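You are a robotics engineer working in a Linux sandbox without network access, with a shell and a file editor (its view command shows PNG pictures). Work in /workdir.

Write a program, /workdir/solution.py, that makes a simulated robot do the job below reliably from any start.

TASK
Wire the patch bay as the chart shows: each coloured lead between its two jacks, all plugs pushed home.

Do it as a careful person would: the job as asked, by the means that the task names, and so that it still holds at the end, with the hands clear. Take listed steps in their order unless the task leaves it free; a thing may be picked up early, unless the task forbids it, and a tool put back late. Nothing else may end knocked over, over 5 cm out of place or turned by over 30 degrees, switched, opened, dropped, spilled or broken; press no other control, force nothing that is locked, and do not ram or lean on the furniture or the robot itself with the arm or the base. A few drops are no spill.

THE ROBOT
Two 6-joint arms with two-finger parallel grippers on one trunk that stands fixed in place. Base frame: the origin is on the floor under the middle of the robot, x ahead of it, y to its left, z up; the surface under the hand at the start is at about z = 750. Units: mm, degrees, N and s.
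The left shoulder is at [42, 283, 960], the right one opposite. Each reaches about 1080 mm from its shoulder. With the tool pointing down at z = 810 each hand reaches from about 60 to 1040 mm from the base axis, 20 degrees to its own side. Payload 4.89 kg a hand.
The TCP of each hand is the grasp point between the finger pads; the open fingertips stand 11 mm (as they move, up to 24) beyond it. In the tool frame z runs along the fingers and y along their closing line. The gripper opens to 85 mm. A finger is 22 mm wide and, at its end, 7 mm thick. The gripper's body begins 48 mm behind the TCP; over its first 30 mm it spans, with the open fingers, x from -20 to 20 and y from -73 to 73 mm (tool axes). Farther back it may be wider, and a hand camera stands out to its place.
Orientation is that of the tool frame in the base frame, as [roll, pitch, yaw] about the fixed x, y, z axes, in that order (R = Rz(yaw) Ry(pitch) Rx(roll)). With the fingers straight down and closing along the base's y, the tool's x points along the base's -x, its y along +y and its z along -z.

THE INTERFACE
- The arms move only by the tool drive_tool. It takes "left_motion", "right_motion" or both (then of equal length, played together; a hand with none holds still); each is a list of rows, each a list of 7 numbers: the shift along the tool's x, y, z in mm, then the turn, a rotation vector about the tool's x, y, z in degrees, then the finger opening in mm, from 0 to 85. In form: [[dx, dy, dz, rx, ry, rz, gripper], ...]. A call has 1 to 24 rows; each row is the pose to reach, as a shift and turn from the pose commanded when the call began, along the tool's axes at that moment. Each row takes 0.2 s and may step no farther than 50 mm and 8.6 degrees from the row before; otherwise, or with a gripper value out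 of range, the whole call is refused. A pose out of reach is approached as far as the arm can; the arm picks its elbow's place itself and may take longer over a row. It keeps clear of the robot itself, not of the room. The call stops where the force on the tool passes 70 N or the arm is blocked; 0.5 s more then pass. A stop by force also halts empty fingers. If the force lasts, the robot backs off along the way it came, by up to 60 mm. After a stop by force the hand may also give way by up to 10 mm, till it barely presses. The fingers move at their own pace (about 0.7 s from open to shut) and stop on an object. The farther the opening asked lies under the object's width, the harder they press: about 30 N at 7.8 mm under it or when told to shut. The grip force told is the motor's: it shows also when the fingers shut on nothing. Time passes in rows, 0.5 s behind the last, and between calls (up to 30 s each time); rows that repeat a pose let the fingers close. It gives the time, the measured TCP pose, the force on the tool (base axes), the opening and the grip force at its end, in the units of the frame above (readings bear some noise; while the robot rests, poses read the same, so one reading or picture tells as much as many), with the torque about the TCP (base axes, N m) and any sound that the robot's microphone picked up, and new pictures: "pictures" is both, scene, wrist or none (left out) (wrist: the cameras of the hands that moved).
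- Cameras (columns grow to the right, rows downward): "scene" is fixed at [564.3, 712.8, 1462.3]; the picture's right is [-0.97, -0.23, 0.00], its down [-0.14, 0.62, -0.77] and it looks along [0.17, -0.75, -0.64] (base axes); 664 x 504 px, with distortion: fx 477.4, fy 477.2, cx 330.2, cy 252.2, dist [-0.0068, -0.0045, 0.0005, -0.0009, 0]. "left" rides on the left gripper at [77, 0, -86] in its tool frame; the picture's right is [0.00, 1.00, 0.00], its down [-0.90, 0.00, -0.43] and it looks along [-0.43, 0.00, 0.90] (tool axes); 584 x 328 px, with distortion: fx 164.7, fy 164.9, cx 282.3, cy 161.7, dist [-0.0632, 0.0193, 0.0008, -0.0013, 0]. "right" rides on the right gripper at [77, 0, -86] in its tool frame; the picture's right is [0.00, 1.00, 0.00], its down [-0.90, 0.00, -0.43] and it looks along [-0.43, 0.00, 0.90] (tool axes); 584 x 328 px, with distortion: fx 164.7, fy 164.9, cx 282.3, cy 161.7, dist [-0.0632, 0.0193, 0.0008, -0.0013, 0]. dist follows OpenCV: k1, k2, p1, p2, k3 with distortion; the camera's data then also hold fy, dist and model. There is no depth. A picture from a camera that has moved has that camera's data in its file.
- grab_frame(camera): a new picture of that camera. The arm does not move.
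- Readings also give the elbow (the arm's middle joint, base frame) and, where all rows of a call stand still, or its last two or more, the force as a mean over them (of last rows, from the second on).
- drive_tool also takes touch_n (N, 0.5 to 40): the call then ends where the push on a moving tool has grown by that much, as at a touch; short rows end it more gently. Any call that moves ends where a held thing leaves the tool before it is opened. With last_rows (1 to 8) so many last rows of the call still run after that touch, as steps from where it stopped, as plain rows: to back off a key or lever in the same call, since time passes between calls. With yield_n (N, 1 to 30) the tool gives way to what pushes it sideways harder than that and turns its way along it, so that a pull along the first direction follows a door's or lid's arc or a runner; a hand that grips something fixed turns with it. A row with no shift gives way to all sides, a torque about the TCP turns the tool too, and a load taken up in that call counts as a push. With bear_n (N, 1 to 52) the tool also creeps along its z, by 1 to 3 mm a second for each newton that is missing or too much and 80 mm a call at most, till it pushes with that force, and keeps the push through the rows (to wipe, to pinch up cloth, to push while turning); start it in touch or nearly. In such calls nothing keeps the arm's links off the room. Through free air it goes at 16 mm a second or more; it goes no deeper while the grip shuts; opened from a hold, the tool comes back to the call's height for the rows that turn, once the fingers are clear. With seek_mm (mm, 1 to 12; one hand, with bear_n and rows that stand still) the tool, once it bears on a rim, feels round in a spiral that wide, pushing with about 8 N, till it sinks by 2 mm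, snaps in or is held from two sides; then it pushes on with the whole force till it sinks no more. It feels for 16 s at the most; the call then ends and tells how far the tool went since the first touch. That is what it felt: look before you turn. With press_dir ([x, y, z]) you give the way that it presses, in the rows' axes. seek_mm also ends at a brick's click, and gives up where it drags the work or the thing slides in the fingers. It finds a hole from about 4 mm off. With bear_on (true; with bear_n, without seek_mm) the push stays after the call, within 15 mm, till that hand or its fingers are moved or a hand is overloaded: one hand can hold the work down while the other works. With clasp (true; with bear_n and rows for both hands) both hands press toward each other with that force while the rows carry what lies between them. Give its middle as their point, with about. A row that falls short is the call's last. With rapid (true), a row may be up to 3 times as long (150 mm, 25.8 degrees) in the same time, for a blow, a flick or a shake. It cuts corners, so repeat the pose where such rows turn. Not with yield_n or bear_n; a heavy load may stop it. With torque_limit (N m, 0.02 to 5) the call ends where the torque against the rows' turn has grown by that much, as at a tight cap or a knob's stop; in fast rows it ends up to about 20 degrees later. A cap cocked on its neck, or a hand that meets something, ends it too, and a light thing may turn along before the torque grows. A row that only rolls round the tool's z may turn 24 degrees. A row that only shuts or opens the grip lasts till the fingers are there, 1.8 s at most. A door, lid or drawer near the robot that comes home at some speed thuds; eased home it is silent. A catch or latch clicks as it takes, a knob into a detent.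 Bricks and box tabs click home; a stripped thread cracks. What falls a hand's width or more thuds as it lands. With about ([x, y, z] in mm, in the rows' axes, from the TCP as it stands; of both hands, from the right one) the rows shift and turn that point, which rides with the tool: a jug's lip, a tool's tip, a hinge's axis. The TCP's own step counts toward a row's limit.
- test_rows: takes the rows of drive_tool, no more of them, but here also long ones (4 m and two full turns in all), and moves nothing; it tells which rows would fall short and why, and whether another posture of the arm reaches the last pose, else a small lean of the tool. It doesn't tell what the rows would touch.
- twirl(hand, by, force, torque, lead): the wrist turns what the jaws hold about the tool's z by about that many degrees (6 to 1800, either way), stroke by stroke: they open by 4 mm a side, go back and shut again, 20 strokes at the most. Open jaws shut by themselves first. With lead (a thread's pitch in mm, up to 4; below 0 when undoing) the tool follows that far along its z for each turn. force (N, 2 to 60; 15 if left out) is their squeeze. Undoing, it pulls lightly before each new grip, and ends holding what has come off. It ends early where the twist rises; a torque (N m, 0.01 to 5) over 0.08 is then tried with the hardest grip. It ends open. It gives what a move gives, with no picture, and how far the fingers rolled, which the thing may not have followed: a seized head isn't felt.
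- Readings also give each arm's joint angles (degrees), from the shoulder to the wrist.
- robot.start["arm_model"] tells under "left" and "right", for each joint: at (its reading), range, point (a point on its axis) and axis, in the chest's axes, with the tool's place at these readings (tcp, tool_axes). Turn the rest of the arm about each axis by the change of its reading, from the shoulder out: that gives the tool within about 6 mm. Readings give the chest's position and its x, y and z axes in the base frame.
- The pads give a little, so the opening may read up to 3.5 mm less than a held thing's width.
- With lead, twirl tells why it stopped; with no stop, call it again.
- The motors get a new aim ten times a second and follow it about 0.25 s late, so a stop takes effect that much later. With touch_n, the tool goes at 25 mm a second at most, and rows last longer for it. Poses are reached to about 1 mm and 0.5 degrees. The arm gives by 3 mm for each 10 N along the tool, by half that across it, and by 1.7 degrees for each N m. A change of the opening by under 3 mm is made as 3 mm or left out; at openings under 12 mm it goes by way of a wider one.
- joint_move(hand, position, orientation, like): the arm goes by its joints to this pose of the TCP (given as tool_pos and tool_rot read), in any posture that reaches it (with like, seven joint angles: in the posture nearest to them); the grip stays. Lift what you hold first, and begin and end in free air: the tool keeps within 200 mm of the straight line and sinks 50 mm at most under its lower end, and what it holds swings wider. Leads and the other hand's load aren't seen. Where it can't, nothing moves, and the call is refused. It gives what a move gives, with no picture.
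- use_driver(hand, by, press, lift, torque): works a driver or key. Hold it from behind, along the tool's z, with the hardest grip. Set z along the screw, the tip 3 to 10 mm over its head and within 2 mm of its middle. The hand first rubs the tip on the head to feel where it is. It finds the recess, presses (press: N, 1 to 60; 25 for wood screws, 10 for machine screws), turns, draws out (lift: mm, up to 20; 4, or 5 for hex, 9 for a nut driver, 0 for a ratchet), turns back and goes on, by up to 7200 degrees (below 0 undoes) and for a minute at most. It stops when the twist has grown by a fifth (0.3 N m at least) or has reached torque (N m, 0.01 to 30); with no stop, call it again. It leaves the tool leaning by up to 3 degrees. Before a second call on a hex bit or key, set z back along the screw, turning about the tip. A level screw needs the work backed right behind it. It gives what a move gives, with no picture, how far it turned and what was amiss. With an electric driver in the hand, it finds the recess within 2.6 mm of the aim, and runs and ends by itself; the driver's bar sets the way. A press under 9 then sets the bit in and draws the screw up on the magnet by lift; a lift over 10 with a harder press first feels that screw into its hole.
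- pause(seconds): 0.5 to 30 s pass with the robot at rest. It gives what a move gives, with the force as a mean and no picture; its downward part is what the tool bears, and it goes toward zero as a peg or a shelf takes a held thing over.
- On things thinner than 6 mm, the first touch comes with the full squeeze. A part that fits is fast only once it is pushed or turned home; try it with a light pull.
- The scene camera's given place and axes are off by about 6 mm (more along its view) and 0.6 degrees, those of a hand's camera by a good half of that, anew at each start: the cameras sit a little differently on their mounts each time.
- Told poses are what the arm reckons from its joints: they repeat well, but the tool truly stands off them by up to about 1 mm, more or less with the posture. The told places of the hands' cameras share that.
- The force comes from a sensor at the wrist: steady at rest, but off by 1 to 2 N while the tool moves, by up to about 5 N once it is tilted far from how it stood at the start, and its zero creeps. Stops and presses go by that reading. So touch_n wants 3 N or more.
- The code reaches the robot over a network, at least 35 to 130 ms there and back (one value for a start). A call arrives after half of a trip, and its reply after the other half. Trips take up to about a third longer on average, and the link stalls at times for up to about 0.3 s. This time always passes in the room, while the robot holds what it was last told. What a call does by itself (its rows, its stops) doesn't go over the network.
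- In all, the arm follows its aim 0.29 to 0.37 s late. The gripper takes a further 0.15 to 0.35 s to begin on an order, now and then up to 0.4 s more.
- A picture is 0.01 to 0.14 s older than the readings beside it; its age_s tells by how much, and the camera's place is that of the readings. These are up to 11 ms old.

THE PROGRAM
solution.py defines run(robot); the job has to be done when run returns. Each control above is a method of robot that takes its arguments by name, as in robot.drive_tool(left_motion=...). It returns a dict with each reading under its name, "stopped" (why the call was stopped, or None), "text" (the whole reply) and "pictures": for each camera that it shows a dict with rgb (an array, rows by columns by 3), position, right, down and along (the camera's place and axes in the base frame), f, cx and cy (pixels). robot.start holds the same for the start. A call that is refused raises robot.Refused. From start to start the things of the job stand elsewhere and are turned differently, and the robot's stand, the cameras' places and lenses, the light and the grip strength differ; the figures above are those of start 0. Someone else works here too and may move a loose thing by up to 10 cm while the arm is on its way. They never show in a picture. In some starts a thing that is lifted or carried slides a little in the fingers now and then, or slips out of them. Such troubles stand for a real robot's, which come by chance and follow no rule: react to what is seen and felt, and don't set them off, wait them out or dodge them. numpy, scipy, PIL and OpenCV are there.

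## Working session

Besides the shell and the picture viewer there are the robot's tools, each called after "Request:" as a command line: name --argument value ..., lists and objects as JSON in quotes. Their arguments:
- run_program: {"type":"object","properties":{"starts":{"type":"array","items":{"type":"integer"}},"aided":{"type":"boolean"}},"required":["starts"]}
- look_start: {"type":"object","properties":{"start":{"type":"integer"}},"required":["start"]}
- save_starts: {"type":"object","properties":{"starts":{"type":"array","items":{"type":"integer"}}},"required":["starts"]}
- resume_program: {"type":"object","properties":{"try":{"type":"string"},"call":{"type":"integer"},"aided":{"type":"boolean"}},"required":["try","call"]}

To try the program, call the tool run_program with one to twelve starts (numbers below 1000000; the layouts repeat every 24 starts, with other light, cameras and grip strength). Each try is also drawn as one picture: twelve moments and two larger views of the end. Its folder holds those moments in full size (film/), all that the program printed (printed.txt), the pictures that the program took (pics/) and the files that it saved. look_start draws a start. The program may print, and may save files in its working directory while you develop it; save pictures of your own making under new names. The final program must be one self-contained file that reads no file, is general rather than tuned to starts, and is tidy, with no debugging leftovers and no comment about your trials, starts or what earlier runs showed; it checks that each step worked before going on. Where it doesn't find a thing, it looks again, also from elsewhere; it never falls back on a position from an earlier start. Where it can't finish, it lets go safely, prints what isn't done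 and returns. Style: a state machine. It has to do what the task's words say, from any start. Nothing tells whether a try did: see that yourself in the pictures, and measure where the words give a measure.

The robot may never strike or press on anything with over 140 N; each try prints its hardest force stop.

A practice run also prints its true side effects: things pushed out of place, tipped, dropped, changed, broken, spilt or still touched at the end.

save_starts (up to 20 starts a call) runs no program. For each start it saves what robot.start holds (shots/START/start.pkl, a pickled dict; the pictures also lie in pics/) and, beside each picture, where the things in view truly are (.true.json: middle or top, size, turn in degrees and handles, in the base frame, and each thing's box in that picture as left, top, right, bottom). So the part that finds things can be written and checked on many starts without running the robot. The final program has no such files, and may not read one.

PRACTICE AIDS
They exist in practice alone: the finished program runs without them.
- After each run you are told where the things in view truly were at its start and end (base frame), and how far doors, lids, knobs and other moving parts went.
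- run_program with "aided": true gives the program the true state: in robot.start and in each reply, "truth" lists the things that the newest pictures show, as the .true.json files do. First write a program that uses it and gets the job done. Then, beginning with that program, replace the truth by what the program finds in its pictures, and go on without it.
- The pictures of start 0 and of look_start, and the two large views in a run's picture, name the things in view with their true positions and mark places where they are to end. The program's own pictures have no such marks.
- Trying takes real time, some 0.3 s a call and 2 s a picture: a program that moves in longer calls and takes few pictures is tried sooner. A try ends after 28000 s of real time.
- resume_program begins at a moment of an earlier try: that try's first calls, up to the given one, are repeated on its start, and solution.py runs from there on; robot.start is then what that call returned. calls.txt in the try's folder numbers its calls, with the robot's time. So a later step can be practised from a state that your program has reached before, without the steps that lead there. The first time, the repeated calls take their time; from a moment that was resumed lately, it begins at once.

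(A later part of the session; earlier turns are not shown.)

```bash
cd /workdir && cat parts/f_arm.py parts/j_work.py
```

```text
# ----------------------------------------------------------------------- arms

WIDE, OPEN, NARROW, SHUT = 85.0, 28.0, 20.0, 0.0
TUG_N = 4.0


def straight(p0, R0, p1, R1, step=20.0, turn_step=6.0):
    """Poses along a straight line, without the first."""
    turn = spin_of(R0.T @ R1)
    n = int(max(1, np.ceil(np.linalg.norm(p1 - p0) / step), np.ceil(np.linalg.norm(turn) / turn_step)))
    t = np.arange(1, n + 1)[:, None] / n
    return p0 + (p1 - p0) * t, R0 @ spin(turn * t)


def joined(poses, step):
    """Poses along straight lines from each given one to the next, without the first."""
    return map(np.concatenate, zip(*(straight(*a, *b, step, 5.0) for a, b in itertools.pairwise(poses))))


class Arm:
    """One arm: its latest readings, its moves and its camera."""

    def __init__(self, robot, name):
        self.robot, self.name = robot, name
        self.kinematics = Kinematics(robot.start, name)
        self.camera = Camera(name, robot.start["pictures"][name])
        self.sounds, self.idle = [], collections.deque([np.zeros(7)], 60)
        self.read(robot.start)
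        self.opening = min(WIDE, self.width)
        self.parked, self.tether = False, None
        self.stand_by()

    def read(self, reply):
        self.p = np.array(reply[self.name + "_tool_pos"], float)
        self.R = Rotation.from_euler("xyz", reply[self.name + "_tool_rot"], degrees=True).as_matrix()
        self.force = np.array(reply[self.name + "_ft_force"], float)
        self.width = float(reply[self.name + "_gripper_width"])
        self.sounds += [line for line in reply.get("text", "").splitlines() if line.startswith("heard")]
        self.q, _, joints = self.kinematics.solve(self.p, self.R)
        self.links = arm_links(self.kinematics.base, joints, self.p, self.R)
        self.reply = reply  #D

    def stand_by(self):
        """Notes the room that the arm takes up here, where it waits whenever the other one works."""
        hand = [self.p, self.p - 80 * self.R[:, 2], self.p + self.R @ CAMERA_AT]
        self.waiting = cKDTree(np.concatenate([link_balls(self.links)[0], hand]))

    @property
    def span(self):
        """The opening of the hand's shape to reckon with."""
        return next(width for width in (14.0, NARROW, OPEN, WIDE) if width > min(self.width, WIDE) - 3.0)

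    @property
    def pull(self):
        """The force on the tool, less what the sensor reads in free air at this tilt."""
        tilts, forces = np.hsplit(np.array(self.idle), [4])
        offsets = np.linalg.solve(tilts.T @ tilts + 0.1 * np.eye(4), tilts.T @ forces)
        return self.force - np.r_[self.R[:, 2] + UP, 1.0] @ offsets

    def tare(self):
        """Notes what the force sensor reads in free air."""
        note("    tare", self.name, self.pull.round(1), len(self.idle)) if np.linalg.norm(self.pull) > 1.8 else None  #D
        if np.linalg.norm(self.pull) < 1.5 * TUG_N:
            self.idle.append(np.r_[self.R[:, 2] + UP, 1.0, self.force])

    def heard(self, sound):
        return any(sound in line for line in self.sounds)

    def forget(self, sound):
        """Tells how often a sound was heard since it was last forgotten."""
        count = sum(sound in line for line in self.sounds)
        self.sounds = [line for line in self.sounds if sound not in line]
        return count

    def drive(self, rows, **options):
        """Plays the rows; gives the reason if the arm was stopped."""
        try:
            reply = self.robot.drive_tool(**{self.name + "_motion": rows}, pictures="none", **options)
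        except self.robot.Refused as refusal:
            raise Setback(f"a move was refused: {refusal}") from refusal
        self.parked = False
        before = len(self.sounds)  #D
        self.read(reply)
        if len(self.sounds) > before: note("    sound", self.sounds[before:])  #D
        return reply["stopped"]

    def row(self, shift, turn):
        """A row for a shift and a turn given in base axes."""
        return [*map(float, self.R.T @ shift), *map(float, self.R.T @ turn), float(self.opening)]

    def follow(self, places, axes, **options):
        """Goes through the poses; gives the reason if the arm was stopped."""
        poses = list(zip(places, axes))
        while poses:
            poses = list(zip(*straight(self.p, self.R, *poses[0], 45.0, 8.0))) + poses[1:]
            batch, poses = poses[:24], poses[24:]
            stopped = self.drive([self.row(p - self.p, spin_of(R @ self.R.T)) for p, R in batch], **options)
            if stopped:
                return stopped
            if np.linalg.norm(self.p - batch[-1][0]) > 20:
                return "the arm fell short"
        return None

    def move(self, places, axes, **options):
        stopped = self.follow(places, axes, **options)
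        if stopped:
            raise Setback(stopped)

    def line(self, p, R=None, step=15.0, **options):
        self.move(*straight(self.p, self.R, p, self.R if R is None else R, step), **options)

    def creep(self, places, axes, limit):
        """Goes slowly through the poses, and gives up where something resists with the given force."""
        poses = list(zip(places, axes))
        for _ in range(3):
            before = self.force
            stopped = self.follow(*zip(*poses), touch_n=limit)
            if not stopped:
                return
            note("    creep stop", stopped[:90], (self.force - before).round(1), self.p.round())  #D
            if "force" not in stopped:
                break
            nearest = np.argmin([np.linalg.norm(p - self.p) + 2 * np.linalg.norm(spin_of(R @ self.R.T)) for p, R in poses])
            poses = poses[nearest:]
        raise Setback(stopped)

    def feel_along(self, places, axes, undo=False):
        """Goes slowly through the poses. If a cord holds the hand back, it retraces its way: till that is slack, or all of it."""
        places, axes, reached = np.r_[[self.p], places], np.r_[[self.R], axes], 0
        for _ in range(4):
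            stopped = self.follow(places[reached:], axes[reached:], touch_n=TUG_N)
            if not stopped:
                return
            if "force" not in stopped:
                raise Setback(stopped)
            gaps = np.linalg.norm(places - self.p, axis=1) + 2 * np.linalg.norm(spin_of(axes @ self.R.T), axis=1)
            pull, last = self.pull, np.argmin(gaps)
            reached = max(last - 4, 0)
            self.move(places[reached:last + 1][::-1], axes[reached:last + 1][::-1])
            note("    tug", stopped[:20], pull.round(1), self.pull.round(1), self.p.round(), last)  #D
            if max(np.linalg.norm(pull - self.pull), 0.5 * np.linalg.norm(pull)) > 0.5 * TUG_N:
                break
        if undo:
            self.follow(places[reached::-1], axes[reached::-1], touch_n=TUG_N)
        self.slacken()
        raise Snag("a cord holds the hand back")

    def slacken(self):
        """Gives way to whatever pulls at the hand."""
        for _ in range(12):
            if np.linalg.norm(self.pull) > TUG_N:
                note("    slacken", self.pull.round(1))  #D
                self.line(self.p + 5.0 * unit(self.pull))

    def settle(self, p, R):
        """Takes out what is left between the measured pose and the wanted one."""
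        for _ in range(2):
            if np.linalg.norm(self.p - p) < 0.5 and np.linalg.norm(spin_of(self.R.T @ R)) < 0.5:
                return
            self.line(p, R)

    def wait(self, seconds):
        self.read(self.robot.pause(seconds=seconds))

    def grip(self, opening):
        if opening != self.opening:
            self.opening = opening
            self.drive([self.row(np.zeros(3), np.zeros(3))] * 3)


# ---------------------------------------------------------- moving and looking

class Work:
    """The moves and the looks that the job's steps are made of."""

    def __init__(self, robot):
        self.robot = robot
        pictures = robot.start["pictures"]
        self.arms = [Arm(robot, name) for name in ("left", "right")]
        self.scene = Camera("scene", pictures["scene"])
        views = [View(self.scene, pictures["scene"])] + [View(arm.camera, pictures[arm.name], arm.width) for arm in self.arms]
        self.space = Space(self.arms, Table(views), views[0].told_place)
        self.chart_guess = 0.0, None

    def travel(self, arm, p, R, load=None):
        """A hand that has been among the cords feels its way until it is out of their reach."""
        route = Route(self.space, arm, p, R, load)
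        places, axes = route.poses(0.55 if load or route.daring or arm.tether is not None else 1.0)
        if route.daring:
            arm.tether = arm.p
            arm.feel_along(places, axes)
            places, axes, arm.tether = places[:0], axes[:0], None
        elif arm.tether is not None:
            near = np.sum(np.maximum.accumulate(np.linalg.norm(places - arm.tether, axis=1)) < CORD_LENGTH + 70.0)
            arm.feel_along(places[:near], axes[:near])
            places, axes, arm.tether = places[near:], axes[near:], None
        arm.move(places, axes)
        if load is None:
            arm.tare()

    def go(self, arm, p, R, load=None):
        """Takes one arm through free air, with the other out of its way."""
        for other in self.arms:
            if other is not arm:
                self.park(other)
        self.travel(arm, p, R, load)

    def park(self, arm):
        if not arm.parked:
            self.travel(arm, *self.space.rest_pose(arm))
            arm.grip(OPEN)
            arm.stand_by()
            arm.parked = True

    def overview(self):
        """A view from the scene camera with both arms drawn back."""
        for arm in sorted(self.arms, key=lambda arm: arm.p[2]):
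            self.park(arm)
        return self.look()

    def look(self, arm=None):
        """A new view from a hand's camera, or from the scene camera."""
        camera = arm.camera if arm else self.scene
        reply = self.robot.grab_frame(camera=camera.name)
        view = self.space.mark(View(camera, reply["pictures"][camera.name], arm.width if arm else None), arm)
        dump(view, reply, arm, self.space)  #D
        return view

    def look_at(self, points, outlook, taken=(), arms=None):
        """A view of the points unlike those taken, by the same arm as they, or else by the arm that is best placed."""
        arms = arms or [arm for arm in self.arms if not taken or arm.camera is taken[0].camera]
        plans = [(*self.space.viewpoint(arm, points, outlook, taken), arm) for arm in arms]
        cost, p, R, arm = min(plans, key=lambda plan: plan[0] + 1.5 * plan[3].parked)
        note("   look_at", arm.name, [round(plan[0], 1) for plan in plans], p.round())  #D
        if cost >= BLOCKED:
            raise Setback("there is no place to look from")
        self.go(arm, p, R)
        arm.grip(OPEN)
        return self.look(arm)

    def sweep(self):
        """Views of the whole table: from the scene camera, then from the hands, one stretch after the other."""
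        table = self.space.table
        yield self.overview()
        yield self.look()
        for side in np.linspace(table.left - 170, table.right + 170, 5):
            for depth in (table.front + 130, table.front + 400):
                patch = plane_grid(table.point(depth, side), table.axes, (110, 140), 70.0).reshape(-1, 3)
                with contextlib.suppress(Setback):
                    yield self.look_at(patch, Outlook((300.0, 380.0, 460.0), (40.0, 55.0, 70.0)))

    def face_chart(self):
        """Views from the front of what has looked most like the chart."""
        views = []
        while len(views) < 3 and (chart := self.chart_guess[1]):
            outlook = Outlook((240.0, 290.0, 350.0, 420.0), (25.0, 38.0, 50.0), 25.0, 22.0, flat(chart.axes[:, 2]))
            views.append(self.look_at(np.array([chart.spot(*jack) for jack in JACKS]), outlook, views))
            yield views[-1]

    def find_fixtures(self, view):
        """Takes the chart and the bay from a wide view; tells whether the bay is new or has been moved."""
        space, table = self.space, self.space.table
        middle, square = (table.left + table.right) / 2, bearing(table.axes[:, 0]) - 90.0
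        chart, strength = search_chart(view, table.point(table.front + 400, middle), 360, square + np.arange(-44.0, 45.0, 2.0))
        note("   fixtures: chart", chart.foot.round(), round(chart.yaw, 1), round(strength, 3))  #D
        self.chart_guess = max(self.chart_guess, (strength, chart), key=lambda guess: guess[0])
        if strength > 0.5:
            space.chart = chart
        bay, strength = search_bay([view], table.point(table.front + 280, middle), 320, square + np.arange(-44.0, 45.0), space.seated)
        before = search_bay([view], space.bay.centre, 4.0, [space.bay.yaw], space.seated)[1] if space.bay else 0.0
        note("   fixtures: bay", bay.centre.round(), round(bay.yaw, 1), round(strength, 3), round(before, 3))  #D
        moved = strength > max(0.025, 1.08 * before) and (space.bay is None or np.abs(bay.jacks() - space.bay.jacks()).max() > 6.0)
        if moved:
            space.bay = bay
        space.mark(view, next((arm for arm in self.arms if arm.camera is view.camera), None))
        return moved

    def view_bay(self, count, arms=None):
        views = []
        for _ in range(count):
            views.append(self.look_at(self.space.bay.jacks(), Outlook((170.0, 210.0, 260.0, 320.0), (52.0, 66.0, 80.0)), views, arms))
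        return views

    def locate_bay(self, views, shifts=(0.0,)):
        """Finds the bay near its place in a hand's views, and which of the shifts of the camera along its view fits best."""
        space, camera, matches = self.space, views[0].camera, []
        for mount in camera.mount + np.outer(shifts, np.eye(6)[2]):
            camera.mount = mount
            matches.append((*search_bay(views, space.bay.centre, 56.0, space.bay.yaw + np.arange(-4.0, 4.1, 0.5), space.seated, 1.0, 4.0), mount))
        bay, strength, camera.mount = max(matches, key=lambda match: match[1])
        note("   locate", (bay.centre - space.bay.centre).round(1), round(bay.yaw - space.bay.yaw, 1), camera.mount[2].round(1), round(strength, 3))  #D
        if strength < 0.03:
            raise Setback("the bay is not where it seemed to be")
        space.bay = bay

    def calibrate(self, arm):
        """Learns from views of the jacks how this arm's camera sits."""
        space, views = self.space, self.view_bay(5, [arm])
        arm.camera.mount = np.zeros(6)
        self.locate_bay(views, (0.0, -6.0, 6.0, -12.0, 12.0))
        for least in (16, 30, 45):
            sightings = [sighting for view in views for sighting in sight_jacks(view, space.bay, 7.0, space.seated)]
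            if len(sightings) < least:
                raise Setback("too few jacks show")
            space.bay = fit_bay(sightings, space.bay, arm.camera)
            note("   calibrate", arm.name, len(sightings), space.bay.centre.round(1), round(space.bay.yaw, 2), arm.camera.mount.round(2))  #D

    def align_scene(self, view):
        """Corrects the scene camera's place by where its view shows the bay."""
        bay = self.space.bay
        seen, strength = search_bay([view], bay.centre, 24.0, [bay.yaw], self.space.seated, 1.0)
        if strength > 0.02:
            self.scene.mount[:3] += view.told_axes.T @ (bay.centre - seen.centre)
        note("   align", (bay.centre - seen.centre).round(1), round(strength, 3))  #D

    def track_bay(self, views):
        """Follows the bay, which is not fixed, by the jacks that the views show."""
        space = self.space
        sightings = [s for view in views for s in sight_jacks(view, space.bay, 6.0, space.taken())]
        if len(sightings) > 1:
            bay = fit_bay(sightings, space.bay)
            note("   bay", len(sightings), (bay.centre - space.bay.centre).round(1), round(bay.yaw - space.bay.yaw, 2))  #D
            space.bay = bay

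    def sense_standing(self, views, sure):
        """Follows the leads on the bay. A loose plug that no longer shows at its place is doubted, unless it is sure."""
        space, close = self.space, len(views) > 2
        for colour, plug in space.loose.items():
            if plug.score and colour not in sure:
                seen = refine_plug(views, colour, plug) if close else plug
                if close and seen.score > 0.5 and angle_between(seen.axis, plug.axis) < 25.0:
                    plug = seen
                missing = absence(views, colour, plug, 3.0 if close else 8.0)
                if close or missing > 0.15: note("   standing", colour, round(seen.score, 2), (seen.centre - space.loose[colour].centre).round(1), "absence", round(missing, 2), against(plug, views[-1], colour))  #D
                space.loose[colour] = Plug(plug.centre, plug.axis, plug.score * (missing < 0.2))
        for colour in set(space.seated.values()) if close else ():
            space.sags[colour] = space.sags.get(colour, Sag()).refit(views, colour, arch(*space.ends(colour)))

    def sense_fallen(self, colour):
        """Looks for the plugs of a lead that has fallen on the bay; gives the views taken."""
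        space, views = self.space, self.view_bay(4)
        spots = plane_grid(space.bay.centre, space.bay.axes, BAY_HALF + 30.0, 4.5).reshape(-1, 1, 3) + UP * np.arange(-20.0, 60.0, 4.5)[:, None]
        plugs = find_plugs(views, colour, spots[space.bay.box().distance(spots) > 4.0], False)
        plugs = [plug for plug in plugs if plug.score > 0.55 and space.bay.sunk(plug.at(TIP)) < 6.0]
        space.lying.pop(colour, None)
        if plugs:
            space.lying[colour] = Lead(NO_BEADS, plugs[:2])
        show(views, space)  #D
        return views

    def judge_seated(self):
        """How clearly each seated plug shows at its full depth, from 0 to 1."""
        space, scores = self.space, {}
        shifts = np.mgrid[-3:3.1:1.5, -3:3.1:1.5, -1.5:3.1:1.5].reshape(3, -1).T
        for _, jacks in itertools.groupby(sorted(space.seated, key=lambda jack: jack[1]), key=lambda jack: jack[1] // 3):
            plugs, views = {jack: seated_plug(space.bay, jack) for jack in jacks}, []
            for _ in range(4):
                views.append(self.look_at(np.array([plug.centre for plug in plugs.values()]),
                                          Outlook((140.0, 170.0, 210.0, 260.0), (36.0, 46.0, 56.0), 55.0, 27.0), views))
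            for jack, plug in plugs.items():
                fits = [plug_scores([view], space.seated[jack], plug.centre + shifts, np.tile(plug.axis, (len(shifts), 1))) for view in views]
                scores[jack] = np.sort(fits, axis=0)[1:].mean(0).max()
        note("   judged", {jack: round(score, 2) for jack, score in scores.items()})  #D
        return scores

    def sense_leads(self, views, colours, centre=None):
        """Updates the leads that lie on the table: all over it, or closely and with their plugs round a centre."""
        space, table = self.space, self.space.table
        close = centre is not None
        step = 1.5 if close else 3.0
        floor = (plane_grid(flat(centre) + UP * LYING_Z, table.axes, (240, 240), step) if close else
                 plane_grid(table.point(table.front + 290, (table.left + table.right) / 2, BARREL_R), table.axes,
                            (350, (table.left - table.right) / 2), step))
        outside = (table.margin(floor) < -15) | (floor @ table.axes[:, 0] > table.front + 630) | (space.bay.box().distance(floor) < 1)
        floor[outside] = np.nan
        for colour in sorted(colours, key=lambda c: c == "white"):
            cord = trace_lead(views, colour, table, floor, step)
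            if colour == "white":
                for plug in (plug for other, lead in space.lying.items() if other != colour for plug in lead.plugs):
                    cord = cord[plug.distance(cord[:, :3]) > 6.0]
            plugs = lying_plugs(views, colour, cord) if close else []
            known = space.lying.pop(colour, None)
            if known:
                shown = np.sum([view.sample(known.beads[:, :3], view.layer(colour, True))[:, 1] > 0.9 for view in views], axis=0)
                within = np.abs((known.beads[:, :3] - centre) @ table.axes).max(1) < 236 if close else True
                unseen = known.beads[~(within & (shown > 0))]
                if len(unseen) and len(cord):
                    gaps = cKDTree(cord[:, :2]).query(unseen[:, :2])[0]
                    if gaps.min() < 60:
                        unseen = unseen[gaps > 12]
                    elif len(cord) > 0.6 * len(unseen) and (plugs or not close):
                        unseen = NO_BEADS
                    else:
                        cord, plugs = NO_BEADS, []
                cord = np.concatenate([cord, unseen])
            if len(cord) > 5:
                space.lying[colour] = Lead(cord, plugs)
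        show(views, space)  #D
```

```bash
cd /workdir && cat parts/g_space.py; cat tmp/j3.py; cat tmp/j5.py
```

```text
# ------------------------------------------------------------ room to move in

BLOCKED = 1000.0


def penalty(gap, berth, limit=0.0):
    """Nothing for a gap that exceeds the limit by the berth, BLOCKED and more for one under the limit."""
    return 6.0 * ramp(gap, limit + berth, limit) ** 2 + (gap < limit) * (BLOCKED + 10.0 * (limit - gap))


class Clutter:
    """Beads that the hand must not touch, beads of cords that give way, and zones to stay out of."""

    def __init__(self, rigid, soft, zones=None):
        self.rigid, self.soft = np.concatenate([NO_BEADS, *rigid]), np.concatenate([NO_BEADS, *soft])
        self.strict, self.zones = zones is not None, zones or []
        self.tree = cKDTree(np.concatenate([self.rigid[:, :3], self.soft[:, :3], [[0.0, 0.0, -1e4]]]))

    def plus(self, rigid=(), soft=()):
        return Clutter([self.rigid, *rigid], [self.soft, *soft])

    def distance(self, points, most):
        return np.minimum(self.tree.query(points, distance_upper_bound=most)[0], most)


@dataclasses.dataclass(frozen=True)
class Outlook:
    """Where a camera may stand, how far apart its views should be and how high in the picture the thing should show.

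    The camera may be asked to keep to one side of the thing, and out of line with its twin."""
    distances: tuple
    elevations: tuple
    apart: float = 65.0
    raised: float = 18.0
    side: np.ndarray = None
    twin: np.ndarray = None


class Space:
    """Everything that the arms must keep clear of, and what it costs to come near it."""

    def __init__(self, arms, table, eye):
        self.arms, self.table, self.eye = arms, table, eye
        self.bay = self.chart = None
        self.lying = {}
        self.seated = {}
        self.loose = {}
        self.sags = {}
        self.chance = np.random.default_rng(0)

    def jacks_of(self, colour):
        return [jack for jack, holder in self.seated.items() if holder == colour]

    def taken(self):
        """The jacks that a plug is home in or stands in."""
        return [jack for jack in JACKS if jack in self.seated or any(rests_in(plug, self.bay, jack) for plug in self.loose.values())]

    def ends(self, colour):
        """The two plugs of a lead that has one or both of them home."""
        plugs = [seated_plug(self.bay, jack) for jack in self.jacks_of(colour)]
        return plugs if len(plugs) == 2 else [plugs[0], self.loose[colour]]

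    def cord(self, colour):
        return self.sags.get(colour, Sag()).beads(arch(*self.ends(colour)))

    def wired(self, wiring):
        """This space as it would be with the given leads in their jacks."""
        space = copy.copy(self)
        space.seated = self.seated | {jack: colour for colour, jacks in wiring.items() for jack in jacks}
        space.sags = self.sags | {colour: Sag() for colour, jacks in wiring.items() if len(self.jacks_of(colour)) < len(jacks)}
        space.lying = {colour: lead for colour, lead in self.lying.items() if colour not in wiring}
        return space

    def shifted(self, colour, plug):
        """This space as it would be with a lead's loose plug elsewhere."""
        space = copy.copy(self)
        space.loose, space.sags = self.loose | {colour: plug}, self.sags | {colour: Sag()}
        return space

    def spans(self):
        """The two ends on the panel of each lead that is wired."""
        ends = ([self.bay.jack(jack) for jack in self.jacks_of(colour)] for colour in dict.fromkeys(self.seated.values()))
        return [pair for pair in ends if len(pair) == 2]

    def under_chart(self, colour):
        """Whether a lying lead's cord runs out of sight at the chart's foot."""
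        lead = self.lying[colour]
        return len(lead.plugs) == 2 and 0 < len(lead.cord) < 18 and self.chart.box().distance(lead.cord[:, :3]).min() < 20.0

    def fixtures(self):
        """The bay and the chart; until they are found, a block over the middle of the table stands in for them."""
        if self.bay is None or self.chart is None:
            table = self.table
            return [table.block((table.front + 120, table.back), (table.right + 200, table.left - 200), (0.0, 280.0))]
        return [self.bay.box(), self.chart.box(12.0)]

    def clutter(self, without=None, strict=False):
        """The leads. Strictly, a zone round each standing one is closed, since the hand could hook its cord."""
        rigid = [lead.beads for colour, lead in self.lying.items() if colour != without]
        soft, zones = [], []
        for colour in sorted(set(self.seated.values()) - {without}):
            plugs, cord = self.ends(colour), self.cord(colour)
            rigid += [own[own[:, 2] > PANEL_Z] if k < len(self.jacks_of(colour)) else own
                      for k, own in enumerate(plug.beads() for plug in plugs)]
            soft += [cord, beads(np.linspace(cord[:11:2, :3], cord[:-12:-2, :3], 5)[1:-1], 0.0)]
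            feet = flat([plug.at(TIP) for plug in plugs] + list(cord[5::4, :3]))
            axes = frame(UP, feet[1] - feet[0] + 1e-3)
            low, high, doubt = (feet @ axes).min(0), (feet @ axes).max(0), 24.0 if plugs[1].score else 55.0
            zones.append(Box(axes @ (low + high) / 2 + UP * (PANEL_Z + ARCH_HEIGHT / 2), axes, (high - low) / 2 + [doubt, doubt, ARCH_HEIGHT / 2]))
        return Clutter(rigid, soft, zones if strict else None)

    def cost(self, arm, p, R, opening, clutter, berth=6.0, load=None):
        """The cost of each tool pose; `load` gives the balls that a carried lead fills at such poses."""
        shape = np.broadcast_shapes(p.shape[:-1], R.shape[:-2])
        p, R = np.broadcast_to(p, shape + (3,)).reshape(-1, 3), np.broadcast_to(R, shape + (3, 3)).reshape(-1, 3, 3)
        _, room, joints = arm.kinematics.solve(p, R)
        cost = 2.0 * ramp(room, 15.0, 0.0) ** 2 + (room < 0) * (BLOCKED - 10.0 * room)
        boxes = self.table.surroundings()[1:] + self.fixtures() + clutter.zones + [Box(self.eye, np.eye(3), np.full(3, 30.0))]
        reachable = np.flatnonzero(room >= 0)
        for k in range(0, len(reachable), 500):
            part = reachable[k:k + 500]
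            cost[part] += (self._arm_cost(arm, p[part], R[part], joints[part], clutter, boxes)
                           + self._hand_cost(p[part], R[part], hand_shape(opening), clutter, boxes, berth))
            if load is not None:
                cost[part] += self._load_cost(*load(p[part], R[part]), clutter, boxes)
        return cost.reshape(shape)

    def _arm_cost(self, arm, p, R, joints, clutter, boxes):
        balls, radii = link_balls(arm_links(arm.kinematics.base, joints, p, R))
        gap = (np.min([box.distance(balls) for box in boxes] + [balls[..., 2] - TABLE_Z], axis=0) - radii).min(1)
        hand = np.stack([p - 20 * R[..., 2], p - 90 * R[..., 2], p + R @ (CAMERA_AT - [10, 0, 10])], 1)
        own = segment_distance(hand, joints[:, None, 0], joints[:, None, 1]).min(1) - 100.0
        other = next(a for a in self.arms if a is not arm)
        apart = other.waiting.query(np.concatenate([balls[:, 5:], hand], 1), distance_upper_bound=190.0)[0].min(1) - 125.0
        leads = (clutter.distance(balls[:, -13:], 90.0) - radii[-13:]).min(1)
        return penalty(np.min([gap, own, apart], axis=0), 22.0, 6.0) + 2 * ramp(leads, 30.0, 0.0) + 10 * ramp(leads, 5.0, -20.0)

    def _hand_cost(self, p, R, shape, clutter, boxes, berth):
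        corners = p[:, None] + shape.corners @ R.transpose(0, 2, 1)
        cost = penalty(corners[..., 2].min(1) - TABLE_Z, max(berth - 6.0, 0.01))
        middle = p - 55 * R[..., 2]
        gap = np.full(len(p), FAR)
        for box in boxes:
            near = box.distance(middle) < 135 + berth
            gap[near] = np.minimum(gap[near], box.distance(corners[near]).min(1, initial=FAR))

        def gaps(things):
            inside = np.all((things[:, :3] > middle.min(0) - 170) & (things[:, :3] < middle.max(0) + 170), axis=1)
            local = (things[inside, :3] - p[:, None]).astype(np.float32) @ R.astype(np.float32)
            return shape.distance(local) - things[inside, 3], things[inside, 3], local

        rims = beads(np.concatenate([box.rim(10.0) for box in self.fixtures()] + [box.rim(20.0) for box in clutter.zones]), 0.0)
        cost += penalty(np.minimum(gap, gaps(rims)[0].min(1, initial=FAR)), berth, 0.5)
        cost += penalty(gaps(clutter.rigid)[0].min(1, initial=FAR), 2.0 + berth, -1.0)
        soft, radii, local = gaps(clutter.soft)
        cost += 8.0 * np.sum(shape.between_fingers(local) & (radii > 0), axis=1)
        cost += 12.0 * ramp(np.where(radii > 0, soft + radii, FAR).min(1, initial=FAR), 3.0, -4.0)
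        return cost + (np.maximum(berth - soft, 0.0) / (2.0 + 1.5 * radii + berth)).sum(1)

    def _load_cost(self, balls, radii, clutter, boxes):
        dragging = ramp((balls[..., 2] - radii).min(1), TABLE_Z + 10.0, TABLE_Z - 30.0) * (3.0 if clutter.strict else 0.3)
        balls = np.maximum(balls, [-np.inf, -np.inf, TABLE_Z])
        gap = (np.min([box.distance(balls) for box in boxes], axis=0) - radii).min(1)
        leads = (clutter.distance(balls, 90.0) - radii).min(1)
        return (np.minimum(penalty(gap, 25.0, -8.0), np.inf if clutter.strict else 4.0) + 2.0 * ramp(leads, 12.0, -15.0)
                + dragging + 1.5 * ramp(self.table.margin(balls).min(1), 70.0, -30.0) ** 2)

    def viewpoint(self, arm, points, outlook, taken=()):
        """A pose from which the hand camera shows the points, unlike the views taken: (cost, place, axes)."""
        clutter = self.clutter(strict=True)
        points = points[spread_out(points, np.linalg.norm(points - points.mean(0), axis=1), np.ptp(points, axis=0).max() / 4, 12)]
        target = points.mean(0)
        around = np.array([heading(azimuth) * np.cos(np.radians(elevation)) + UP * np.sin(np.radians(elevation))
                           for azimuth in np.arange(0.0, 360.0, 20.0) for elevation in outlook.elevations])
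        eyes = target + np.concatenate([around * distance for distance in outlook.distances])
        sight = unit(target - eyes)
        R = frame(sight, UP)[:, None] @ spin(UP * np.arange(0.0, 360.0, 45.0)[:, None]) @ spin([0.0, CAMERA_TILT - outlook.raised, 0.0])
        p = eyes[:, None] - R @ CAMERA_AT

        local = ((points - p[..., None, :]) @ R - CAMERA_AT) @ CAMERA_AXES
        x, y = np.abs(local[..., 0] / local[..., 2]), local[..., 1] / local[..., 2]
        framed = (x < 1.3) & (y > -0.88) & (y < np.minimum(0.8, 0.55 * np.maximum(x - 0.2, 0.0)))
        ways = unit(eyes[:, None] - points)
        before = points[:, None] + ways[:, :, None] * np.arange(16.0, 130.0, 6.0)[:, None]
        behind = points[:, None] - ways[:, :, None] * np.arange(0.0, 240.0, 15.0)[:, None]
        hidden = 0.7 * ramp(clutter.distance(before, 20.0).min(-1), 14.0, 6.0)
        if self.bay is not None and self.chart is not None:
            on_chart = (self.chart.box(5.0).distance(behind) < 0) & (behind[..., 2] > TABLE_Z)
            hidden = np.max([hidden, on_chart.any(-1), *((box.distance(before) < 0).any(-1) for box in self.fixtures())], axis=0)
        cost = 10.0 * (1 - framed * (1 - hidden[:, None])).mean(-1) + 4.0 * np.log(np.linalg.norm(eyes - target, axis=1) / 100)[:, None]
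        cost += np.abs(arm.kinematics.solve(p, R)[0] - arm.q).max(-1) / 90
        if outlook.side is not None:
            cost += 6.0 * ramp(angle_between(-flat(sight), outlook.side), 45.0, 100.0)[:, None]
        if outlook.twin is not None:
            cost += 3.0 * ramp(np.linalg.norm(np.cross(sight, outlook.twin - target), axis=1), 36.0, 18.0)[:, None]
        for view in taken:
            place, axes = view.pose()
            apart = angle_between(sight, target - place)
            cost += 7.0 * ramp(np.minimum(apart, 180 - apart), outlook.apart, 5.0)[:, None] ** 2
            cost += ramp(angle_between(R[..., 1], axes[:, 0]), 90.0, 0.0)
        cost += self.cost(arm, p, R, OPEN, clutter, 18.0)
        best = np.unravel_index(np.argmin(cost), cost.shape)
        return cost[best], p[best], R[best]

    def rest_pose(self, arm):
        """Drawn back with the fingers down, far from the middle of the table and out of the scene camera's sight of it."""
        table, base = self.table, arm.kinematics.base
        middle = table.point(table.front + 200, (table.left + table.right) / 2)
        ahead = np.tile(heading(np.arange(-45.0, 56.0, 5.0) * np.sign(base[1])), (3, 1))
        p = flat(base) + np.repeat([400.0, 340.0, 280.0], len(ahead) // 3)[:, None] * ahead + UP * 1130.0
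        R = frame(-UP, -ahead)
        cost = self.cost(arm, p, R, WIDE, self.clutter(strict=True), 30.0) - np.linalg.norm(p - middle, axis=1) / 100 - np.abs(p[:, 1]) / 200
        cost += 5.0 * ramp(np.abs(bearing(ahead)), 35.0, 55.0) + 2.5 * ramp(np.linalg.norm(flat(p - base), axis=1), 400.0, 280.0)
        balls, radii = link_balls(arm_links(base, arm.kinematics.solve(p, R)[2], p, R) + [(p, p - 150 * R[:, 2], 70.0, 3)])
        spots = plane_grid(middle + 70 * table.axes[:, 0], table.axes, (260, (table.left - table.right) / 2 - 50), 65.0)
        hidden = (segment_distance(balls[..., None, :], self.eye, spots.reshape(-1, 3)) < radii[:, None]).any(1)
        best = np.argmin(cost + 30.0 * np.maximum(hidden.mean(-1), 0.04))
        note("   rest", arm.name, p[best].round(), hidden.mean(-1)[best].round(2), cost[best].round(1)) if not arm.parked and hidden.mean(-1)[best] > 0.02 else None  #D
        return p[best], R[best]

    def mark(self, view, looker=None):
        """Notes which pixels of a view show an arm, the chart or the bay."""
        directions = sphere(30)
        for arm in self.arms:
            if arm is not looker:
                for a, b, radius, _ in arm.links + [(arm.p, arm.p - 150 * arm.R[:, 2], 45.0, 0)]:
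                    body = np.linspace(a, b, 5)[:, None] + radius * directions
                    view.clear *= 1 - view.cover(body.reshape(-1, 3))
        if self.chart is not None:
            view.on_chart = view.cover(self.chart.box(4.0).rim(10.0))
        if self.bay is not None:
            top = self.bay.box().rim(10.0)
            view.on_bay = view.cover(np.concatenate([top, top - UP * BAY_HEIGHT]), 1)
        return view


class Route:
    """A way through free air. Only its first and last stretch, straight out and in, may pass close to standing leads.

    If there is no such way, a daring one is taken, whose first and last stretch may lead anywhere.
    A hand with a load never rolls, since that would wind the lead round the fingers."""
    STEP, TURN_STEP, STEP_COST, STOP_COST, ENTANGLING = 18.0, 6.0, 0.06, 0.4, 28.0

    def __init__(self, space, arm, p, R, load):
        self.space, self.arm, self.load, self.kinematics = space, arm, load, arm.kinematics
        self.lenient, self.strict = space.clutter(), space.clutter(strict=True)
        self.nodes, self.exits, self.priced = [arm.q, self.kinematics.solve(p, R)[0]], set(), {}
        self.path, self.daring = [0, 1], False
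        if self.leg(0, 1).max() > 0.3:
            self.add_exits()
            self.path = self.explore((1.0, 1.6, 2.2, 1.3))
        if not self.path:
            self.daring = True
            self.path = self.explore((0.5, 1.0, 1.6))
        if not self.path:
            raise Setback("no free way was found")
        note("    route", "DARING" * self.daring, arm.name, self.path, [(self.leg(i, j).sum().round(1), self.leg(i, j).max().round(1)) for i, j in itertools.pairwise(self.path)])  #D

    def price(self, places, axes, clutter):
        return self.space.cost(self.arm, places, axes, self.arm.span, clutter, 16.0, self.load)

    def posed(self, q, i, j, share):
        """The poses at these joint readings; with a load, tilted so far from the tilt at one node to that at another."""
        places, axes = self.kinematics.pose(q)
        if self.load:
            first, last = self.kinematics.pose(np.array([self.nodes[i], self.nodes[j]]))[1][:, 2]
            axes = swing(turned(axes, first + (last - first) * share), UP) @ axes
        return places, axes

    def sweep(self, i, j, step, turn_step):
        a, b, share = self.nodes[i], self.nodes[j], np.linspace(0, 1, 61)
        places, axes = self.posed(np.linspace(a, b, 61), i, j, share[:, None])
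        turns = np.degrees(np.linalg.norm(np.diff(axes, axis=0), axis=(1, 2)) / np.sqrt(2))
        run = np.r_[0.0, np.cumsum(np.maximum(np.linalg.norm(np.diff(places, axis=0), axis=1) / step, turns / turn_step))]
        share = np.interp(np.linspace(0, run[-1], int(run[-1]) + 2)[1:], run, share)[:, None]
        return self.posed(a + (b - a) * share, i, j, share)

    def leg(self, i, j):
        """The costs along a leg. An arm that stands too close to something may draw back from it."""
        places, axes = self.sweep(i, j, self.STEP, self.TURN_STEP)
        cost = self.price(places, axes, self.lenient if (i, j) in self.exits else self.strict)
        if i == 0 and (i, j) in self.exits:
            excused = self.price(self.arm.p, self.arm.R, self.lenient)
            cost = np.where((cost >= BLOCKED) & (cost < excused + 15.0) & (np.arange(len(cost)) < 5), cost % BLOCKED / 20 + 6.0, cost)
        jumps = np.abs(np.diff(np.r_[[self.nodes[i]], self.kinematics.solve(places, axes)[0]], axis=0)).max(1)
        return cost + self.STEP_COST + BLOCKED * ((jumps > 40.0) | (i > 0) & (cost > self.ENTANGLING))

    def add_free(self, places, axes, count):
        tries = self.kinematics.solve(places, axes)[0]
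        detour = sum(np.abs(tries - end).max(1) for end in self.nodes[:2])
        merit = -self.price(places, axes, self.strict) - detour / 80
        free, first = merit > -BLOCKED, len(self.nodes)
        self.nodes += list(tries[free][spread_out(places[free], merit[free], 55.0, count)])
        return range(first, len(self.nodes))

    def add_exits(self):
        for end in (0, 1):
            place, axes = self.kinematics.pose(self.nodes[end])
            ways = [-flat(axes[:, 2]), self.space.table.axes[:, 1]]
            shifted = np.array([place + UP * up + way * out for up in (0, 50, 110, 190, 260) for out in (0, 70, 150, 240)
                                for way in ways[:1 + (out > 0 and up > 0)]][1:])
            nodes = self.add_free(shifted, np.broadcast_to(axes, (len(shifted), 3, 3)), 9)
            self.exits |= {(node, 1) if end else (0, node) for node in nodes}

    def add_stopovers(self, spread):
        chance, (a, b) = self.space.chance, self.nodes[:2]
        share = np.clip(chance.uniform(-0.3, 1.3, (200, 1)), 0.0, 1.0)
        tries = a + (b - a) * share + spread * chance.uniform([-20, -45, -20, -25, -15, -30], [20, 0, 45, 25, 15, 30], (200, 6))
        self.add_free(*self.posed(tries, 0, 1, np.clip(share + chance.uniform(-0.5, 0.5, (200, 1)), 0.0, 1.0)), 14)

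    def explore(self, spreads):
        for spread in spreads:
            self.add_stopovers(spread)
            if self.daring:
                self.exits = {leg for node in range(2, len(self.nodes)) for leg in ((0, node), (node, 1), (0, 1))}
                self.priced = {leg: cost for leg, cost in self.priced.items() if cost < BLOCKED}
            path = self.search()
            if path:
                return path
        return None

    def search(self):
        """The cheapest path, if there is one. Each leg is priced only once it lies on the path that looks best."""
        places, axes = self.kinematics.pose(np.array(self.nodes))
        own = self.price(places, axes, self.strict)
        turns = np.degrees(np.linalg.norm(axes[:, None] - axes, axis=(2, 3)) / np.sqrt(2))
        steps = np.maximum(np.linalg.norm(places[:, None] - places, axis=2) / self.STEP, turns / self.TURN_STEP)
        weights = self.STOP_COST + 1.5 * self.STEP_COST * steps + 0.5 * own[:, None] + own + BLOCKED * (own[:, None] >= BLOCKED)
        fresh = sorted(self.exits)
        while True:
            self.priced.update({leg: self.STOP_COST + self.leg(*leg).sum() for leg in fresh if leg not in self.priced})
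            for leg, weight in self.priced.items():
                weights[leg] = weight
            total, before = csgraph.dijkstra(weights, indices=0, return_predecessors=True)
            if total[1] >= BLOCKED:
                return None
            path = [1]
            while path[0] != 0:
                path.insert(0, int(before[path[0]]))
            fresh = [leg for leg in itertools.pairwise(path) if leg not in self.priced]
            if not fresh:
                return path

    def poses(self, pace):
        legs = [self.sweep(i, j, 40.0 * pace, 7.4 * pace) for i, j in itertools.pairwise(self.path)]
        return map(np.concatenate, zip(*legs))
from dev import *
import dev,re; dev.note=lambda *a:None
data=[]
for d in sorted(glob.glob('/workdir/runs/033*')):
    r=d.split('/')[-1]; pend=None
    for l in open(d+'/log.txt'):
        m=re.match(r'\[ *([\d.]+) c(\d+) p(\d+)\] (.*)',l)
        if not m: continue
        t=m[4].strip()
        if t.startswith('STATE'): col=t.split()[-1]
        if t.startswith('landing'):
            j=re.search(r'\] (None|\(1, \d\))',t)[1]; pend=None if j=='None' else (r,col,int(m[3])+1,(1,int(j[-2])))
        if pend and t.startswith('placed') and t.split()[1]==pend[1]:
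            tip=list(map(float,re.search(r'tip \[(.*?)\]',t)[1].split())); data.append((*pend,tip[2]<-4.5 and tip[1]>-72)); pend=None
        if pend and t.startswith('rests') and t.split()[1]==pend[1]: data.append((*pend,True)); pend=None
for d in sorted(glob.glob('/workdir/runs/03[12]*')):
    r=d.split('/')[-1]
    for l in open(d+'/log.txt'):
        m=re.match(r'\[ *([\d.]+) c(\d+) p(\d+)\] (.*)',l)
        if not m: continue
        if m[4].startswith('JACK'): col=m[4].split()[1]; j=(1,int(m[4][-2]))
        if m[4].startswith('TRIAL'): data.append((r,col,int(m[3]),j,'CAPT' in m[4]))
pickle.dump(data,open('/workdir/tmp/j3.pkl','wb')); print(len(data),sum(d[-1] for d in data))
import pickle,numpy as np
R=sum([pickle.load(open(f'/workdir/tmp/j4_{k}.pkl','rb')) for k in range(4)],[])
for w in (False,True):
  for k in range(3):
    for cap in (True,False):
        x=np.array([[r[4][k],r[4][k]-r[5]] for r in R if r[3]==cap and (r[1]=='white')==w]); print('white' if w else 'col',k,cap,len(x),np.percentile(x[:,0],[0,5,15,50,85,95,100]).round(2),np.percentile(x[:,1],[0,5,15,50,85,95,100]).round(2))
for r in sorted(R):
    if r[0][:3]=='033' and (not r[3] or r[4][1]-r[5]<-.08): print(r[:4],np.round(r[4],2),round(r[5],2))
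```

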